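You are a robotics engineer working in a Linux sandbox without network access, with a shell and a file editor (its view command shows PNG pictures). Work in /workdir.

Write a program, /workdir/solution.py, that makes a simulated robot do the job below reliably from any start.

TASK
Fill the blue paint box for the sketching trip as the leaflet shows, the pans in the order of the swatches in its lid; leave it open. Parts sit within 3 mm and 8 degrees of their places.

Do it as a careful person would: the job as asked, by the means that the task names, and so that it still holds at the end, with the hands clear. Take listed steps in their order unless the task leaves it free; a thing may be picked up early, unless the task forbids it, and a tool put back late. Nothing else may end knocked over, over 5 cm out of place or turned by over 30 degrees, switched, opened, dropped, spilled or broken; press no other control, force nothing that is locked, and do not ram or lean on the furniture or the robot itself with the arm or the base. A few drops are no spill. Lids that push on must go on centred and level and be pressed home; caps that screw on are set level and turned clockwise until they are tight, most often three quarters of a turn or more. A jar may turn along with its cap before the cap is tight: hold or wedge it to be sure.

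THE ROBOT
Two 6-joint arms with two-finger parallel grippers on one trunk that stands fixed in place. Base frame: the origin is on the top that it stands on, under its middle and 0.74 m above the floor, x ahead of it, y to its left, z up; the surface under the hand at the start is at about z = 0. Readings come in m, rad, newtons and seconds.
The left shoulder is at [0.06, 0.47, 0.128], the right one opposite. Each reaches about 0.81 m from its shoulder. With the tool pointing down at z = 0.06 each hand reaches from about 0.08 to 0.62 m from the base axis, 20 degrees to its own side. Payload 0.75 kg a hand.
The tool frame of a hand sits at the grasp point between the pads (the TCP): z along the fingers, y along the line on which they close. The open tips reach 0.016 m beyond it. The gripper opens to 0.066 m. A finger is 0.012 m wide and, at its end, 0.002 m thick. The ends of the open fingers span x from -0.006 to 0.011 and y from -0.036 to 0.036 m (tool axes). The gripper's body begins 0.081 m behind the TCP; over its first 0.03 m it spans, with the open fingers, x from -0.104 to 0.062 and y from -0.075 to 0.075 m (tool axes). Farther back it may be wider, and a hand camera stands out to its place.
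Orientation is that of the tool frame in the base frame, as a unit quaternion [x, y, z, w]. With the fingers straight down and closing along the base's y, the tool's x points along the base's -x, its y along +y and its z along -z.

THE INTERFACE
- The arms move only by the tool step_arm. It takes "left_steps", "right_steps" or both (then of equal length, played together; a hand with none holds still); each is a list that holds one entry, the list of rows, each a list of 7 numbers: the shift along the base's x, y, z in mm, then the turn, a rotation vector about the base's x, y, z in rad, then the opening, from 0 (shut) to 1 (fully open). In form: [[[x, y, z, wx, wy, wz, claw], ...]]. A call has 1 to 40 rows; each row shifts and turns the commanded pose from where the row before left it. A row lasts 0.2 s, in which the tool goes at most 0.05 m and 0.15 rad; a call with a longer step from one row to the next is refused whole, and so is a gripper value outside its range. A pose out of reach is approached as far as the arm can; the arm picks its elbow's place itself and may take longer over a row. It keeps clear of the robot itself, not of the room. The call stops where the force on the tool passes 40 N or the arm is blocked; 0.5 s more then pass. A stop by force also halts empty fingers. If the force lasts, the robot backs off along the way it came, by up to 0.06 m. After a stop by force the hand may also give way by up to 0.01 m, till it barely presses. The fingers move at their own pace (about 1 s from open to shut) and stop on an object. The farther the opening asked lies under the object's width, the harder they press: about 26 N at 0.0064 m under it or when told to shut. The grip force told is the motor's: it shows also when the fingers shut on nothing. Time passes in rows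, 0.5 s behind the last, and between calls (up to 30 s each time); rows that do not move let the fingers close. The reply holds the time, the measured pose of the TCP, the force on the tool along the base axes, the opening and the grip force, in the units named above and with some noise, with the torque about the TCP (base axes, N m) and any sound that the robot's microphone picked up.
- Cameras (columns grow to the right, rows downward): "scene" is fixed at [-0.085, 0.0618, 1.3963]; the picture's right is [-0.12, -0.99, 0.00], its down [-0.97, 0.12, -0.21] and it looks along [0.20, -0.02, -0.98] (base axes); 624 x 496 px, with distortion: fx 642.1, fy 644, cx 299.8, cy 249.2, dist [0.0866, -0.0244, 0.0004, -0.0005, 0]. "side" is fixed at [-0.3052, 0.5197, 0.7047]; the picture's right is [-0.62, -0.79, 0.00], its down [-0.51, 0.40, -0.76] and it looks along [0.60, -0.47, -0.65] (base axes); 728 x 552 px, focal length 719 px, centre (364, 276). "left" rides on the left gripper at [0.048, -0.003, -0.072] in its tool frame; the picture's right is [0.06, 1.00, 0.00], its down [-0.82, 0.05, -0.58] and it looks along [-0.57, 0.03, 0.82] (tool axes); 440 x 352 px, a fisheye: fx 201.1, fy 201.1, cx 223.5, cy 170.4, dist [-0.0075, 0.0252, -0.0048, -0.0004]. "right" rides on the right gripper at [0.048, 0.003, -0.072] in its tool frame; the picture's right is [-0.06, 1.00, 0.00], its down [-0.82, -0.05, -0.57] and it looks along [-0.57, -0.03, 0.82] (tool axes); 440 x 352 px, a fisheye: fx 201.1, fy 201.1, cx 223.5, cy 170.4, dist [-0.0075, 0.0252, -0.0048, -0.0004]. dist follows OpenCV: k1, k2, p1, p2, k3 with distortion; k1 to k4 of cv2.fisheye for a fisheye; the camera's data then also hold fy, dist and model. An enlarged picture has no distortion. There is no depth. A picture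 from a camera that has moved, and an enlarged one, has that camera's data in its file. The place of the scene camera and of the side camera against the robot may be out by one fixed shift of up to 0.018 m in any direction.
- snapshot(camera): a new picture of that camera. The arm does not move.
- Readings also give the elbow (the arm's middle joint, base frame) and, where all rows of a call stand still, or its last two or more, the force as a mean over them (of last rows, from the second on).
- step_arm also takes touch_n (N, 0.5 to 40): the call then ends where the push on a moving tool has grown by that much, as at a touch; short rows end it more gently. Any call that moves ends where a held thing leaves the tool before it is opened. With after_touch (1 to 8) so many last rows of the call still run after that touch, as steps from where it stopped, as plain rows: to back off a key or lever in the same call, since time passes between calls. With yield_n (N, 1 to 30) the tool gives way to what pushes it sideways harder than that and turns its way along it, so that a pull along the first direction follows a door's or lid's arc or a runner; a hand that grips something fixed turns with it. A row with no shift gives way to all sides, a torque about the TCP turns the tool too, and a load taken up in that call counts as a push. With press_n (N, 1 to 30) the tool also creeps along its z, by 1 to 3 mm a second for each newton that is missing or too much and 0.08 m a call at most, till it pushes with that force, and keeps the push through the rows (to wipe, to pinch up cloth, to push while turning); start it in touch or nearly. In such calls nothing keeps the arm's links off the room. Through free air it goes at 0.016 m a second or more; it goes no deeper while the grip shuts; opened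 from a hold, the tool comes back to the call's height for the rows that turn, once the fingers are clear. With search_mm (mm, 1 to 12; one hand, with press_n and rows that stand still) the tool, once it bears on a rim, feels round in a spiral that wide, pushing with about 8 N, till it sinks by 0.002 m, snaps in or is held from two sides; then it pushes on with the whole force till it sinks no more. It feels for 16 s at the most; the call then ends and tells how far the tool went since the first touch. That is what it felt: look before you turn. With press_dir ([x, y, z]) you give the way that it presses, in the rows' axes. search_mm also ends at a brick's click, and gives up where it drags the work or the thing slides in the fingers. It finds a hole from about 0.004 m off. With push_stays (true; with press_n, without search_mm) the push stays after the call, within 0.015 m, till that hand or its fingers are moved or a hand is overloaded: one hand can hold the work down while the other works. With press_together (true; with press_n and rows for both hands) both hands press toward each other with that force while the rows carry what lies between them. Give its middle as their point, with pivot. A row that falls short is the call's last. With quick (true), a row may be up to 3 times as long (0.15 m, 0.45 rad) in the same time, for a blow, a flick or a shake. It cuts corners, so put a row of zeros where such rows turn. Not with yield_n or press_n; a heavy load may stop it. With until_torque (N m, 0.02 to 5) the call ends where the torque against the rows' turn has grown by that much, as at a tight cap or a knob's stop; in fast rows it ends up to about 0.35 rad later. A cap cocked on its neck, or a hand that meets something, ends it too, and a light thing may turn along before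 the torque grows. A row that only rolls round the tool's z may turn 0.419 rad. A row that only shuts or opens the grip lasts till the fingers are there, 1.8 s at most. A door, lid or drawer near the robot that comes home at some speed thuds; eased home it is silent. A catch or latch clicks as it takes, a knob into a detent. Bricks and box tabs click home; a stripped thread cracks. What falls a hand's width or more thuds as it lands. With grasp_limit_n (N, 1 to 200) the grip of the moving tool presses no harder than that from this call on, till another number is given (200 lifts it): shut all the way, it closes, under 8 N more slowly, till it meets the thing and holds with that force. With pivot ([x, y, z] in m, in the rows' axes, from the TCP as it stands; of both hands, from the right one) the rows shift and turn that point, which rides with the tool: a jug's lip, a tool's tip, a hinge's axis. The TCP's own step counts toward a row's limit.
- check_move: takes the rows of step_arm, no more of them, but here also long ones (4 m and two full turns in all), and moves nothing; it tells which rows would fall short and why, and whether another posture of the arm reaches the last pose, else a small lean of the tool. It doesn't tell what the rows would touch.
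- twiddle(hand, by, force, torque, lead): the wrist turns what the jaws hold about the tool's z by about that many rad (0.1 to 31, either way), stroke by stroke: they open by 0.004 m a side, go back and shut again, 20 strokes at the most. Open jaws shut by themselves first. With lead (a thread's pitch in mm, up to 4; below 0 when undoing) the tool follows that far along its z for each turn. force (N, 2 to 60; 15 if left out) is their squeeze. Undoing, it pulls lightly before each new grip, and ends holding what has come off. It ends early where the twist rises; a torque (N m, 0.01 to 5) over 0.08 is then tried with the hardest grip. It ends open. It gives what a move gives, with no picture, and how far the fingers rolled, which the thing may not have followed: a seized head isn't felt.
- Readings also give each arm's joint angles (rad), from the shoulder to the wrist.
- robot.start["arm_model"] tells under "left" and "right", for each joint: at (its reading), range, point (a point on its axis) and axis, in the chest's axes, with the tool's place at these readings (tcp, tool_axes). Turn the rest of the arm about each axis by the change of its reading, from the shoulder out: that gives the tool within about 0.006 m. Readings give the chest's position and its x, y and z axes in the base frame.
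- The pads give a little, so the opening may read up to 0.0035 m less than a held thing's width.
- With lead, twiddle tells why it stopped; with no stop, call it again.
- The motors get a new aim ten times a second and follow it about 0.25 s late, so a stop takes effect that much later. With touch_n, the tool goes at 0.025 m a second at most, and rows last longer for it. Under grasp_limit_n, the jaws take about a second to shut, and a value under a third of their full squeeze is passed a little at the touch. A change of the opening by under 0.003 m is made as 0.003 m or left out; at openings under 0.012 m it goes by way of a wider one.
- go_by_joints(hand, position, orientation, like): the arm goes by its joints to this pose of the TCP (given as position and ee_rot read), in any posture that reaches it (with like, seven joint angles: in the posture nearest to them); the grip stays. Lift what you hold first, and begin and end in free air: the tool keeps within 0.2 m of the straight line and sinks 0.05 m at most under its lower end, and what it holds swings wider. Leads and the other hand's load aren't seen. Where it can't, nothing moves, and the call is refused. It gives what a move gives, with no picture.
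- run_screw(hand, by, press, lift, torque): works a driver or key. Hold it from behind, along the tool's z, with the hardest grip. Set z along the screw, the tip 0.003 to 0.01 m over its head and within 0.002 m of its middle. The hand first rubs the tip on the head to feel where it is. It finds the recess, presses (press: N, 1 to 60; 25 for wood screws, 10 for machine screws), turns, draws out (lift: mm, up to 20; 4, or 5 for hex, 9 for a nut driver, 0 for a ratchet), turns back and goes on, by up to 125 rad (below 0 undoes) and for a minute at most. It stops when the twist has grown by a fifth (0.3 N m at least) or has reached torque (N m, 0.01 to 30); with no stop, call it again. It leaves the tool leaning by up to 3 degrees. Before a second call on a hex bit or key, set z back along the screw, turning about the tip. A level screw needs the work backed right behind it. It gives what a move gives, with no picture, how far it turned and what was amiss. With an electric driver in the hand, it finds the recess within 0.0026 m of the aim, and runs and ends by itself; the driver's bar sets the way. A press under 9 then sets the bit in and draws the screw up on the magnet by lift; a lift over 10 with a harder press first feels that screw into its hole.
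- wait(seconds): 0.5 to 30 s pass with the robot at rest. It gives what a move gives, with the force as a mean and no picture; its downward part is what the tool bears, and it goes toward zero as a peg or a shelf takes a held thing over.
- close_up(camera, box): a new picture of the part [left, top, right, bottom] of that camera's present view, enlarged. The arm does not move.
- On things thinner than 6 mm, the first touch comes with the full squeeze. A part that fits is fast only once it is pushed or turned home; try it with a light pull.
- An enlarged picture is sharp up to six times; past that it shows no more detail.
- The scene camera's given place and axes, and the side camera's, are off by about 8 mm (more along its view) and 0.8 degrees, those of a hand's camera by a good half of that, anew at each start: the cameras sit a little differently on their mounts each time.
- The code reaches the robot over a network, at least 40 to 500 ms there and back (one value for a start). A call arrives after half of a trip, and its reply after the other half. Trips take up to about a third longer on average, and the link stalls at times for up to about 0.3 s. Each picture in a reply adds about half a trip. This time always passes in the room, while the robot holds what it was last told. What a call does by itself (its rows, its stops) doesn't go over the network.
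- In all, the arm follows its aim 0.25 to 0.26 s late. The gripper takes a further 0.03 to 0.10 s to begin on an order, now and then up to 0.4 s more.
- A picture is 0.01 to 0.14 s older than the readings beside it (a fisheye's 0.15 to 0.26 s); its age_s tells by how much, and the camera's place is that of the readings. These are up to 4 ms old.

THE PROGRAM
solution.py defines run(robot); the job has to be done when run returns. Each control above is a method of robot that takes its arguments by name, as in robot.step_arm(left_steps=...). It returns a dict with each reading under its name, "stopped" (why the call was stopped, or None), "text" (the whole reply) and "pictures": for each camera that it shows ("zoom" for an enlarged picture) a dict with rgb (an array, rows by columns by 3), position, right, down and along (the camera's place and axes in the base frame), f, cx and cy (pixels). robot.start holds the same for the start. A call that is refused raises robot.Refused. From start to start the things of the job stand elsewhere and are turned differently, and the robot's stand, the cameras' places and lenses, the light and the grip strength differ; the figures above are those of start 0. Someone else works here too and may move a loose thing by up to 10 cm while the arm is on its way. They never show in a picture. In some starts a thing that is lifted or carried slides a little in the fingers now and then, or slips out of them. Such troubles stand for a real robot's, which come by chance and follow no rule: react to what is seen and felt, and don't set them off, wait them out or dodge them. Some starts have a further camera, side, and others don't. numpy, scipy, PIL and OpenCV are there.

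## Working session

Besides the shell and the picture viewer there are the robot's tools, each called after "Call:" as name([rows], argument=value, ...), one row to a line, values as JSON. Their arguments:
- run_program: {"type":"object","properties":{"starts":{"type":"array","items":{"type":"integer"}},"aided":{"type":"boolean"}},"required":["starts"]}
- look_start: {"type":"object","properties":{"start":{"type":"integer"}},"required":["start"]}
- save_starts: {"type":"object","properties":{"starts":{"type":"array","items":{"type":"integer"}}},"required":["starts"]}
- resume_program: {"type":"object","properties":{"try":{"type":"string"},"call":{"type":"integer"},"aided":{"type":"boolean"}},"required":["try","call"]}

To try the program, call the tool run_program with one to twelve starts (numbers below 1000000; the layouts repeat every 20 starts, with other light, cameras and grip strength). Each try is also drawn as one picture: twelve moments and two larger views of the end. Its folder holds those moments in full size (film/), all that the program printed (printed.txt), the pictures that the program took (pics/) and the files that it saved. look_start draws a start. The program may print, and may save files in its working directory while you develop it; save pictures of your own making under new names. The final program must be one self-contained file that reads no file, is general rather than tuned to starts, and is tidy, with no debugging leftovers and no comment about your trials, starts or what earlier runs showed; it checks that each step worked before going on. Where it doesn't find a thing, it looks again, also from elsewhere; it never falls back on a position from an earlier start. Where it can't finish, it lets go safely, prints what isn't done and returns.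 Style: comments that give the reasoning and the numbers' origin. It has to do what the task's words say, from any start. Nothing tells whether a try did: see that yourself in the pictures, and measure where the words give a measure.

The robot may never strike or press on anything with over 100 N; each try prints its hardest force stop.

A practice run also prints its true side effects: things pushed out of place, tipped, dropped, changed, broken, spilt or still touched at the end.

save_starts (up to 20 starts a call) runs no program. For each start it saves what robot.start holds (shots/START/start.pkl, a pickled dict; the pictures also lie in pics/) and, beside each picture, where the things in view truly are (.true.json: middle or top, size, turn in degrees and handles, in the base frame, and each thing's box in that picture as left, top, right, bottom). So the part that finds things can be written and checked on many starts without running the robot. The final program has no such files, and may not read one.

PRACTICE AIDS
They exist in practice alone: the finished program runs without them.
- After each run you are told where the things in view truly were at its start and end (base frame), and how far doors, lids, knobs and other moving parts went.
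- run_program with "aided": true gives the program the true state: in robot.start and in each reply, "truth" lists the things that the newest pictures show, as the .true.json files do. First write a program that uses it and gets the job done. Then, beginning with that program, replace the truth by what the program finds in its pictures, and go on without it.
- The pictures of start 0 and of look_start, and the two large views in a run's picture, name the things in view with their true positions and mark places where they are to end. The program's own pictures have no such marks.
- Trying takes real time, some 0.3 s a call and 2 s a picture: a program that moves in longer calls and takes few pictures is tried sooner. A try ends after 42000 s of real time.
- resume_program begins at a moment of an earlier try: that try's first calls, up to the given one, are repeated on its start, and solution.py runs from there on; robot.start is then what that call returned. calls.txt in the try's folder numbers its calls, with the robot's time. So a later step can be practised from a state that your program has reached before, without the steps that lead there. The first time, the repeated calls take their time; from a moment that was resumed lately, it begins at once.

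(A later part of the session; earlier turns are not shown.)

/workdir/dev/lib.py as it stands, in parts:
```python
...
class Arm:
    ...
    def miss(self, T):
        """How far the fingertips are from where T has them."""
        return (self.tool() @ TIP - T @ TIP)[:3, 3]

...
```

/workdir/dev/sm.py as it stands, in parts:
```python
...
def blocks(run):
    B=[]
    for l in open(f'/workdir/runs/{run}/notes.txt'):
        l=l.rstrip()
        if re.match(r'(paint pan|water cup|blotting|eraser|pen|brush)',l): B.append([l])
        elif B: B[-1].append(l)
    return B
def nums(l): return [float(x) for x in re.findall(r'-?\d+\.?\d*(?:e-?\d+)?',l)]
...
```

```bash
cd /workdir; cat > dev/pb.py <<'E'
import sys
from sm import blocks
run,name=sys.argv[1:3]; n=int(sys.argv[3]) if len(sys.argv)>3 else 999; which=int(sys.argv[4]) if len(sys.argv)>4 else 0
B=[b for b in blocks(run) if b[0]==name]
print('\n'.join(l.strip()[:120] for l in B[which] if not l.strip().startswith(('match','find ')))[:n*60])
E
cd dev; python3 pb.py 014_start7 'paint pan 4' 32; echo; python3 pb.py 014_start9 'paint pan 1' 26; echo;  python3 pb.py 014_start10 'paint pan 5' 22; grep calibrated ../runs/014_start{7,9,10,5}/notes.txt | cut -c1-250
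```

```text
paint pan 4
plan left 0.96 1.91 [0.  0.  5.5 0.  0.  0. ]
inspect 1.0 90 [ 1.54  0.03  1.1  -0.02  0.09  0.07]
take miss [ 0.32 -0.21  1.37]
take miss [ 0.21  0.15 -0.69]
grip 29.2
way 0.95 0 (-1, -1)
hold 1.0 90 [-0.4   0.2   0.35  0.3   0.02  0.04] 29.2
box 0.94 388 [-0.02 -0.23 -0.27 -0.03  0.07 -0.02]
above [-0.78 -1.97] 0.3 4.8 yaw -0.01 tip 6.5
dip [-0.9  -1.42] -3.4 0.6 yaw -0.09 tip 2.6
slide [ 0.7  -0.12] -2.7 2.1 yaw 0.16 tip 3.7
slide [2.28 1.9 ] -1.0 3.8 yaw 0.26 tip 5.4
slide [5.22 4.62] -1.1 3.7 yaw 0.29 tip 5.3
level [0.23 2.15] -1.0 -0.4 yaw -0.09 tip 3.3
way 0.95 0 (-1, -1)
hold 1.0 90 [-0.17 -0.48  0.66 -1.73  3.48  0.35] 29.2
box 0.97 509 [ 0.28 -0.11 -0.4  -0.04  0.03 -0.08]
above [-0.15 -1.38] 0.2 4.3 yaw -0.06 tip 5.5
again [-1.03 -1.13] 0.5 4.8 yaw -0.22 tip 6.0
dip [-2.56 -2.39] 0.3 4.7 yaw 0.03 tip 5.9
dip [-2.84 -2.57] -1.3 3.0 yaw 0.02 tip 4.2
slide [1.66 0.2 ] -2.3 2.5 yaw 0.68 tip 3.5
slide [1.86 0.18] -2.3 2.8 yaw 0.7 tip 3.6
slide [4.18 2.29] -0.2 4.8 yaw 0.88 tip 5.6
level [-1.39 -1.91] -1.1 -0.8 yaw 0.0 tip 2.3
way 1.0 0 (-1, 1)
hold 0.97 87 [-0.01 -0.28  1.13 -0.38  2.33  0.3 ] 29.2
box 0.97 464 [ 1.52  0.52  0.07 -0.01  0.01 -0.07]
above [-1.3  -1.49] 2.2 6.6 yaw 0.15 tip 7.3
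dip [-1.64 -0.57] -1.7 2.3 yaw 0.04 tip 3.2
slide [0.45 1.14] -2.5 1.8 yaw 0.06 tip 2.5
slide [1.58 0.91] -2.6 1.8 yaw -0.33 tip 2.5
slide [1.57 0.86] -2.6 2.0 yaw -0.26 tip 2.6
level [-0.09  1.85] -1.3 -0.9 yaw -0.27 tip 1.6
way 1.0 0 (-1, 1)
hold 1.0 90 [ 0.31 -0.15  0.2   0.26  0.14  0.18] 29.2
box 0.98 441 [-0.01  0.12 -0.28  0.    0.04  0.02]
above [-2.44 -2.08] 1.8 6.4 yaw -0.14 tip 7.0
dip [-2.11 -1.38] -1.9 2.4 yaw -0.16 tip 3.2
slide [0.61 1.2 ] -2.2 2.2 yaw -0.15 tip 2.9
slide [1.41 1.28] -2.2 2.3 yaw -0.24 tip 2.9
slide [1.36 1.17] -2.2 2.3 yaw -0.54 tip 2.9
level [0.   1.69] -1.1 -0.6 yaw -0.22 tip 1.9
way 1.0 0 (-1, 1)
hold 1.0 90 [ 0.24 -0.09  0.79  0.67  0.09  0.24] 

paint pan 1
plan left 0.96 1.96 [0.  0.  5.5 0.  0.  0. ]
inspect 1.0 90 [-0.68  1.73 -2.86  0.05  0.27 -0.94]
take miss [-0.09  0.45 -0.06]
grip 29.3
way 1.0 0 (-1, 1)
hold 0.96 86 [-0.57  0.19  2.54  0.35 -0.11  0.2 ] 29.3
box 0.99 539 [-0.32 -0.94 -0.67 -0.06  0.01 -0.06]
above [-0.29 -1.7 ] 1.7 6.0 yaw 0.19 tip 5.7
again [-3.28 -1.3 ] 3.3 7.7 yaw -0.06 tip 7.4
dip [-2.87 -2.47] -1.9 2.5 yaw 0.1 tip 2.2
slide [-2.07 -1.56] -2.3 2.4 yaw -0.46 tip 2.0
slide [-1.69 -1.6 ] -2.6 2.2 yaw -0.3 tip 1.7
slide [-1.61 -1.57] -2.6 2.2 yaw -0.46 tip 1.6
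level [-1.47 -0.72] -1.6 -1.0 yaw -0.24 tip 0.5
way 1.0 0 (-1, 1)
hold 1.0 90 [-0.31 -0.03  0.71 -1.08  0.22 -0.25] 29.1
box 0.4 210 [-1.9   0.49  0.67  0.06 -0.08  0.16]
find_box 1.0 1160 [303.44 -50.72  17.01  -0.     0.    -1.56]
way 1.0 0 (-1, 1)
hold 0.97 87 [ 0.12 -0.02  0.31 -0.39 -0.21 -0.11] 29.3
box 0.96 505 [ 0.07 -0.68 -0.26 -0.06  0.01 -0.16]
above [-3.31 -2.53] 1.9 6.3 yaw -0.22 tip 5.5
again [-1.17 -1.68] 2.6 7.1 yaw 0.02 tip 6.2
dip [-2.19 -1.13] -1.1 3.2 yaw 0.1 tip 2.4
dip [-2.07 -1.21] -1.4 2.9 yaw 0.26 tip 2.1
slide [-2.02 -1.25] -1.6 2.8 yaw -0.15 tip 2.0
slide [1.27 1.54] -1.8 2.6 yaw -0.55 tip 1.8
slide [1.29 1.51] -1.8 2.8 yaw -0.64 tip 1.9
level [0.77 1.77] -0.7 -0.5 yaw -0.42 tip 0.7
way 1.0 0 (-1, 1)
hold 1.0 90 [ 0.24 -0.12  0.18  0.23  0.13  0.1 ] 29.3
box 0.97 487 [-0.07  0.3   0.06 -0.09  0.03  0.05]
above [-1.52 -2.34] 3.6 7.9 yaw -0.02 tip 7.2
dip [-2.26 -2.4 ] -2.7 1.7 yaw 0.05 tip 0.9
slide [-2.23 -2.22] -3.2 1.3 yaw -0.28 tip 0.5
slide [-0.23 -1.81] -3.4 1.3 y

paint pan 5
plan right 0.96 1.96 [0.  0.  5.5 0.  0.  0. ]
inspect 1.0 90 [ 0.03  0.34  0.91 -0.04  0.36  2.57]
take miss [-0.74  1.82  2.15]
take miss [ 0.69 -1.09 -0.7 ]
grip 29.5
way 1.0 0 (-1, 1)
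hold 1.0 90 [-0.98  0.18 -0.2  -0.03  0.34  0.26] 29.5
box 0.98 415 [-0.19  0.03 -0.16 -0.09  0.06 -0.01]
above [-2.8  -1.75] 2.4 6.9 yaw -0.1 tip 7.6
dip [-1.65 -1.63] -1.5 2.9 yaw -0.19 tip 3.7
slide [1.2  1.04] -2.4 2.2 yaw -0.25 tip 2.9
slide [4.57 3.6 ] -2.4 2.1 yaw 0.09 tip 2.8
slide [6.14 4.28] -2.3 2.2 yaw 0.1 tip 2.9
level [5.84 4.43] -2.4 -1.6 yaw 0.3 tip 1.2
way 1.0 0 (-1, 1)
hold 1.0 90 [ 1.04 -0.09  0.61  0.34 -0.16 -0.59] 29.5
box 0.98 395 [-5.46  4.77  0.23 -0.07  0.01  0.96]
above [-2.34 -1.74] 3.8 8.1 yaw -0.13 tip 8.3
dip [-2.26 -1.64] -1.9 2.4 yaw -0.15 tip 2.6
slide [2.45 0.25] -2.5 2.3 yaw -0.02 tip 2.2
slide [4.54 2.03] -2.6 2.1 yaw -0.01 tip 2.1
slide [5.92 2.96] -2.8 1.9 yaw -0.0 tip 1.9
level [5.94 3.95] -1.5 -0.7 yaw 0.24 tip 1.5
way 1.0 0 (-1, 1)
hold 1.0 90 [ 0.05 -0.17  1.37 -1.31 -0.28 -0.51] 29.5
box 0.68 299 [-0.04  4.95 -0.25 -0.19  0.17  0.  ]
above [-1.67 -3.38] 2.1 6.6 yaw 0.34 tip 5.9
again [-2.92 -2.79] 2.1 6.6 yaw -0.38 tip 6.0
dip [-0.71 -0.69] -0.8 3.4 yaw 0.09 tip 2.9
dip [-0.71 -0.68] -1.3 2.9 yaw 0.09 tip 2.4
dip [-0.62 -0.53] -1.3 2.8 yaw 0.0 tip 2.4
slide [3
../runs/014_start7/notes.txt:calibrated left 9 [-0.01 -0.08  0.    0.    0.    0.  ] [  6.51  -6.54  -5.01  37.53 -31.55 -14.48   7.58  -2.87   0.72   3.84   3.43   1.1    0.7   -0.06  -0.13  -3.78   5.39   0.45]
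../runs/014_start7/notes.txt:calibrated right 7 [-0. -0.  0.  0.  0.  0.] [-27.99  -4.21   4.03  46.19  18.1   -1.97  -1.89   6.15   3.27  -0.61  -2.75   0.92   0.11   0.24  -0.63   3.92   1.17  -0.37]
../runs/014_start9/notes.txt:calibrated left 9 [-0.05 -0.01  0.    0.    0.   -0.  ] [ -4.31   2.06   4.33  -3.75   0.5   35.79  -4.06  -6.86  -5.61  -7.81 -14.03   0.45   0.54   0.25  -0.12  -3.75  -3.1   -1.24]
../runs/014_start9/notes.txt:calibrated right 8 [-0.  0.  0.  0.  0. -0.] [ 22.38   1.71   8.42 -79.27  -2.89 -12.65  -3.54  -3.71  -5.05  -5.02  -7.28  -0.34   0.36   0.18   0.4   -5.72  -2.19  -0.56]
../runs/014_start10/notes.txt:calibrated left 8 [-0.03  0.06  0.    0.    0.   -0.  ] [-0.58 -1.8  -2.27 18.47 19.    4.61  3.14 -4.04  1.39 16.99 -3.27  0.51  0.5   0.01 -0.19 -4.31  4.94 -0.13]
../runs/014_start10/notes.txt:calibrated right 9 [-0. -0.  0.  0.  0.  0.] [-12.91  -4.97   1.81  22.22  21.45 -34.31   2.37  -1.44   0.34  13.68  -4.81   0.15   0.1    0.33  -0.19   0.53  -3.59  -1.32]
../runs/014_start5/notes.txt:calibrated left 9 [ 0.04 -0.    0.    0.    0.   -0.  ] [  1.29  -3.64   5.05  -1.53 -18.01 -86.27   4.41   1.04   1.48 -17.72  16.38   1.48   0.09  -0.08  -0.75  10.97   0.76   2.32]
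../runs/014_start5/notes.txt:calibrated right 7 [-0. -0.  0.  0.  0.  0.] [-13.01  -0.56  -3.79  35.81  70.97 -40.18  -4.46   1.84  -3.38  -4.46  14.03   0.64   0.28   0.29  -0.5    4.62   4.25  -1.42]
```

```bash
cd /workdir/dev; cat > t37.py <<'E'
from sm import *
import glob,numpy as np,os,sys
rows=[];Z=[]
for d in sorted(glob.glob(f'../runs/{sys.argv[1]}*')):
    run=os.path.basename(d)
    for b in blocks(run):
        if 'pan' not in b[0]: continue
        ins=None;first=True;insp=None
        for l in b[1:]+['   way']:
            t=l.split()[0]; n=nums(l)
            if t=='inspect': insp=n
            if t=='plan': side=l.split()[1][0]
            if t=='take': miss=n
            if t=='hold' and first and insp: Z.append((int(run.split('start')[1]),side=='l',insp[4],n[4],miss[2])); first=False
            if t=='above': ins=dict(th=n[5]-(n[2]+n[3])/2,s=0,run=run,name=b[0],side=side)
            if ins and t=='slide': ins['s']+=1; ins['slide']=n
            if ins and t=='level': ins['level']=n
            if ins and t in('way','box','seated','TROUBLE'):
                ins['ok']='level' in ins and ins['level'][3]<-2; rows.append(ins); ins=None
th=np.array([r['th'] for r in rows]); ok=np.array([r['ok'] for r in rows]); s=np.array([r['s'] for r in rows])
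for a in np.arange(0,10): 
    m=(th>=a)&(th<a+1)
    if m.any(): print(f'tip height {a}-{a+1}: n={m.sum()} ok={ok[m].sum()} slides',np.bincount(s[m&ok],minlength=4), 'nodip',(s[m]==0).sum())
Z=np.array(Z); np.set_printoptions(precision=1,suppress=True,linewidth=200)
for st in np.unique(Z[:,0]):
    m=(Z[:,0]==st)&(Z[:,1]==1); print(int(st),'insp',Z[m,2],'\n   hold',Z[m,3],'\n    sum',Z[m,2]+Z[m,3])
E
python3 t37.py 014
```

```text
tip height 0-1: n=6 ok=0 slides [0 0 0 0] nodip 1
tip height 1-2: n=34 ok=0 slides [0 0 0 0] nodip 3
tip height 2-3: n=24 ok=1 slides [0 0 0 1] nodip 0
tip height 3-4: n=55 ok=19 slides [ 0  4  0 15] nodip 1
tip height 4-5: n=52 ok=45 slides [ 0 22  7 16] nodip 0
tip height 5-6: n=39 ok=37 slides [ 0 18  7 12] nodip 0
tip height 6-7: n=18 ok=16 slides [0 5 3 8] nodip 0
tip height 7-8: n=15 ok=11 slides [0 7 2 2] nodip 0
tip height 8-9: n=5 ok=5 slides [0 2 0 3] nodip 0
0 insp [-0.1  1.6  1.1  2.1  2.   1.   1.6  0.4  1.7  2.8  1.7] 
   hold [ 0.4 -0.2 -2.4  0.2 -0.  -0.  -1.5 -0.7 -3.5 -0.3 -0.1] 
    sum [ 0.3  1.4 -1.3  2.3  2.   1.   0.1 -0.3 -1.8  2.6  1.6]
1 insp [ 1.2  2.2  2.7  2.4  0.1  1.7 -0.3  2.7  2.8  3.9  0.8] 
   hold [ 0.8  0.  -0.  -0.5 -0.3 -0.   0.2 -0.2  0.  -1.1  0.9] 
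    sum [ 2.   2.2  2.7  1.9 -0.1  1.7 -0.1  2.5  2.8  2.8  1.7]
3 insp [-0.4  1.8  0.9  1.5  1.4  1.5  1.4  2.5  2.6  1.9  2.3  0.8] 
   hold [ 0.3 -0.2 -2.8 -0.1  0.1 -2.1  0.2 -0.3 -0.4 -0.2 -0.4 -0.3] 
    sum [-0.1  1.7 -2.   1.4  1.5 -0.6  1.6  2.2  2.3  1.8  1.9  0.5]
4 insp [ 0.5 -0.2  0.4  0.1  0.7  0.1  0.6  0.4  0.9  0.6  0.8  0.7] 
   hold [-1.8  0.8  0.5  0.8 -0.  -1.2  0.1  0.1 -1.9  0.3  0.6  0.3] 
    sum [-1.4  0.6  0.9  1.   0.7 -1.1  0.7  0.5 -1.   0.9  1.4  1. ]
5 insp [-1.5 -1.6 -1.4 -0.8 -0.9 -1.5 -1.6 -0.3 -0.6 -1.1 -0.6 -0.7 -0.5 -0.2] 
   hold [1.4 2.2 2.  1.6 2.3 1.8 1.1 1.6 0.3 1.3 0.6 1.2 0.7 0.3] 
    sum [-0.1  0.6  0.6  0.8  1.4  0.3 -0.4  1.3 -0.3  0.1  0.1  0.5  0.2  0.2]
6 insp [-0.1  0.2  0.3  0.5  0.6  0.3 -0.1  0.5  1.1  0.   1.3  0.5] 
   hold [-1.4  0.1  0.1 -0.2 -0.5  0.5  0.6 -0.5 -3.   0.4 -1.5  0.3] 
    sum [-1.5  0.3  0.4  0.4  0.   0.9  0.4 -0.  -1.9  0.4 -0.2  0.8]
7 insp [ 0.3  1.9  2.2  1.1 -1.6 -1.8  1.2  0.4 -0.1  1.2  0.3 -1.8  1.4  2.3] 
   hold [1.7 1.  0.9 0.3 1.6 1.8 0.8 2.1 3.2 1.  0.4 0.8 0.1 0.9] 
    sum [ 1.9  2.9  3.1  1.5  0.  -0.   2.   2.6  3.1  2.1  0.7 -1.   1.5  3.2]
8 insp [-0.7  1.   1.2  1.   0.9 -0.2  0.5  1.  -0.5  1.1  1.8  1.1] 
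   hold [ 1.4 -0.5 -0.1  0.4  0.3 -0.2  0.2  0.4  0.2 -0.4 -0.5 -0. ] 
    sum [ 0.7  0.5  1.1  1.4  1.2 -0.4  0.7  1.5 -0.2  0.7  1.3  1.1]
9 insp [-2.9 -1.1 -0.2  0.  -2.7 -1.8 -1.1  1.1 -2.5 -0.4 -1.6 -0.3 -1.6  0.1 -2. ] 
   hold [2.5 3.1 1.7 1.4 1.7 1.4 1.3 0.7 2.8 1.6 0.7 0.4 1.7 1.  2. ] 
    sum [-0.3  2.   1.6  1.4 -1.  -0.4  0.2  1.8  0.3  1.2 -0.9  0.1  0.1  1.2  0. ]
10 insp [-0.2  0.4  0.5  0.2  0.4  0.7  1.1  1.1  1.2  0. ] 
   hold [ 0.4 -3.3  0.7 -1.9 -0.1 -0.1 -0.5 -0.5 -0.7 -0.2] 
    sum [ 0.2 -2.9  1.3 -1.6  0.3  0.6  0.6  0.6  0.5 -0.2]
12 insp [0.3 0.8 1.  0.6 0.9 0.5 0.3 1.1 1.  1.3 0.9] 
   hold [ 0.4 -2.7  0.   0.1  0.5 -0.6  0.4 -0.3  0.5 -0.3 -0.1] 
    sum [ 0.8 -1.8  1.   0.7  1.5 -0.1  0.7  0.8  1.5  0.9  0.8]
15 insp [-2.1 -0.1 -1.8  0.   0.1 -1.3  1.4 -0.3 -0.8 -0.1 -0.8] 
   hold [ 0.1  0.2  0.2 -0.1  0.3 -0.8 -0.2 -0.6 -0.5 -0.5  0. ] 
    sum [-2.   0.  -1.6 -0.1  0.4 -2.1  1.2 -0.9 -1.2 -0.6 -0.8]
```

```bash
cd /workdir/dev; cat >> t37.py <<'E'
if len(sys.argv)>2:
  for run in sorted({r['run'] for r in rows}):
    for side in 'lr':
        R=[r for r in rows if r['run']==run and r['side']==side and 'level' in r]
        if R: print(run[4:],side,' '.join(f"{'' if r['ok'] else '*'}{r['level'][5]:.1f}/{(r['level'][2]+r['level'][3])/2:.1f}" for r in R))
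    t=[float(l.split()[1]) for l in open(f'../runs/{run}/calls.txt')]; k=[l.split()[3] for l in open(f'../runs/{run}/calls.txt')]
    print('    picture call takes',np.median([t[i]-t[i-1] for i in range(1,len(t)) if k[i]=='snapshot' and k[i-1]=='step_arm']).round(2))
E
python3 t37.py 014 x | tail -34
```

```text
    sum [-2.   0.  -1.6 -0.1  0.4 -2.1  1.2 -0.9 -1.2 -0.6 -0.8]
start0 l 1.0/-4.2 1.2/-3.1 3.3/-5.3 *3.4/-2.2 1.4/-2.5 1.7/-4.2 0.8/-4.5 2.7/-4.8 1.2/-4.8 3.9/-4.9 1.3/-4.9 *4.1/-1.8 *3.3/-0.5 *2.8/-0.3 *1.2/-1.9 *1.6/-1.1
start0 r 0.6/-4.4
    picture call takes 0.3
start1 l -1.0/-5.0 -0.7/-5.1 0.4/-5.2 0.4/-5.0 0.5/-5.6 -1.6/-5.5 -0.7/-4.8 0.6/-5.0 2.0/-5.1 1.8/-4.8 -0.3/-5.6
    picture call takes 0.3
start10 l 0.7/-3.8 5.4/-4.8 0.5/-4.4 *6.4/-0.9 2.6/-4.0 0.6/-4.4 0.9/-2.7 1.3/-4.0 0.8/-4.8 1.1/-4.5 1.6/-4.5
start10 r 0.5/-3.8 *1.2/-2.0 *1.5/-1.1 *1.5/-0.6 *1.3/-0.2 *1.9/-1.6 *2.1/-0.4
    picture call takes 0.2
start12 l 1.4/-3.4 3.7/-4.6 1.3/-3.0 1.3/-2.6 0.7/-2.5 1.0/-2.6 1.0/-4.3 1.2/-4.0 1.5/-4.3 1.1/-4.7 1.2/-3.2
    picture call takes 0.3
start15 l 1.3/-3.0 1.1/-3.5 0.9/-3.2 1.3/-3.9 0.8/-3.2 1.0/-4.5 1.1/-4.0 0.9/-3.3 0.9/-4.2 0.9/-3.2 0.8/-4.0
start15 r 2.7/-4.3
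    picture call takes 0.3
start3 l 0.3/-4.5 -0.1/-4.0 3.0/-4.7 0.4/-4.0 0.1/-4.3 2.4/-4.8 0.5/-3.3 1.5/-4.6 1.4/-4.2 0.5/-3.1 1.7/-4.8 0.1/-3.8
start3 r *7.5/-0.5 *7.0/-0.8 *7.0/-0.1 *4.5/-2.1 *4.7/-1.6
    picture call takes 0.2
start4 l 1.6/-5.4 2.7/-4.5 1.3/-3.5 *3.1/-1.6 *3.0/-1.8 *2.2/-1.4 *3.7/0.7 *3.1/0.2 1.4/-3.3 2.0/-4.0 2.3/-4.6 1.7/-4.2 3.0/-3.1 0.9/-3.4 3.3/-2.8 1.7/-4.7
start4 r 1.8/-4.0
    picture call takes 0.1
start5 l *2.2/-1.0 *-0.0/-1.4 *1.4/-0.1 *2.0/1.1 *1.5/-1.0 *1.8/0.2 *0.9/-0.6 *1.7/0.3 *1.5/0.2 *1.7/-2.1 1.4/-2.3 *1.4/0.1 *0.9/-0.3 *1.1/-0.1 2.0/-3.0 *2.1/-1.6 1.2/-2.4 *3.0/-0.8 1.1/-2.7 2.3/-3.1 4.7/-3.5 2.1/-2.8 1.7/-3.2 2.4/-3.0 1.5/-3.2 2.7/-2.5
start5 r 3.9/-2.4
    picture call takes 0.1
start6 l 0.8/-4.9 0.7/-4.2 0.5/-4.5 2.2/-4.7 0.6/-3.8 1.7/-4.2 0.7/-4.6 0.6/-4.5 4.4/-4.3 0.8/-2.5 3.7/-4.4 *3.4/-1.1 *3.0/-0.2 *1.9/-0.7 *1.7/-0.4 *1.5/-0.1
start6 r 0.3/-4.7
    picture call takes 0.3
start7 l 0.4/-2.7 0.2/-5.2 2.1/-5.0 *3.3/-0.7 *2.3/-1.0 *1.6/-1.1 *1.9/-0.9 *1.6/-1.0 *4.4/0.1 *3.8/-0.1 *1.7/-1.8 *1.2/-2.0 *1.1/-2.1 *3.1/-0.1 *2.6/-0.2 *2.1/-0.2 *1.9/0.0 *2.7/0.8 1.3/-5.0 *3.1/-1.5 *2.8/-0.7 *2.6/-0.9 *2.5/-1.0 *1.5/-1.9 0.6/-2.4 0.4/-4.3 0.6/-4.3 0.3/-4.5 1.1/-3.9 *4.0/-0.6 *3.5/-0.3 *2.0/-1.1 *1.9/-1.1 *1.9/-1.2
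start7 r *1.4/-2.1 *1.0/-1.8 *0.7/-1.3 *1.4/-0.2 *-0.5/-1.5 *2.7/0.1 *1.8/-0.5 *1.4/-0.2 *1.1/-0.2 *1.2/-1.4 *2.3/0.5
    picture call takes 0.1
start8 l 0.3/-4.1 0.7/-4.8 0.7/-3.9 0.7/-5.6 0.6/-2.8 1.6/-2.8 0.5/-3.7 0.6/-3.8 3.2/-4.8 2.6/-5.5 1.3/-5.0 *2.7/-1.4 *1.9/-1.2 *1.9/-1.4 *0.9/-2.2
    picture call takes 0.3
start9 l *0.5/-1.3 *0.7/-0.6 *-0.1/-1.4 *0.3/-0.8 *0.8/-1.4 *1.0/-0.2 *1.2/0.0 *0.9/-0.3 *0.6/-0.6 1.0/-4.5 0.6/-3.2 2.6/-2.5 0.5/-3.5 *1.1/-0.3 *-0.1/-1.1 *0.1/-0.0 *2.0/2.2 *1.4/1.4 *1.9/-1.6 *1.4/-2.0 *1.4/-2.0 *1.5/-1.9 *2.6/-0.7 *1.4/-1.5 *1.2/-1.8 *1.7/-0.8 *1.7/-0.7 *1.2/-0.6 1.7/-3.9 1.2/-3.5 1.3/-4.6 0.6/-2.9 1.0/-3.9 0.6/-2.2
start9 r 0.2/-4.0
    picture call takes 0.1
```

```bash
cd /workdir && wc -l src/* && ls dev runs | head -120
```

```text
   77 src/10_geometry.py
  223 src/20_views.py
   58 src/30_box.py
  103 src/40_kinematics.py
  300 src/50_parts.py
  193 src/60_arm.py
  162 src/70_room.py
  436 src/80_job.py
 1552 total
dev:
a1.pkl
a1.py
a2.pkl
a2.py
a3.py
a4.py
a5.py
a6.py
a7.py
a8.py
base.py
boxfit0.py
dbg.py
ed.py
exp1.py
exp2.py
exp3.py
exp4.py
geo.py
kin.py
lib.py
look.py
m.png
m2.png
mont.py
mos17.png
mos6.png
pb.py
plot.py
sc0.png
sc1.png
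sc2.png
sc3.png
sc4.png
sm.py
src_013
t1.py
t10.pkl
t10.py
t11.py
t12.py
t13.py
t14.py
t15.py
t16.py
t17.py
t18.py
t19.py
t2.pkl
t2.py
t20.py
t21.py
t22.py
t22b.py
t23.py
t24.py
t25.pkl
t25.py
t26.py
t26b.py
t3.py
t30.py
t31.py
t32.py
t33.py
t34.py
t35.py
t36.py
t37.py
t4.py
t5.py
t6.py
t7.py
t8.py
t9.pkl
t9.py
viz.py

runs:
002_start0
003_start0
004_start0
005_start0
006_start0
007_start0
008_start1
008_start11
008_start13
008_start14
008_start15
008_start17
008_start18
008_start19
008_start2
008_start3
008_start6
008_start8
009_start1
009_start3
010_start1
010_start3
010_start8
011_start1
012_start1
012_start3
013_start11
013_start2
014_start0
014_start1
014_start10
014_start12
014_start15
014_start3
014_start4
014_start5
014_start6
014_start7
014_start8
014_start9
```

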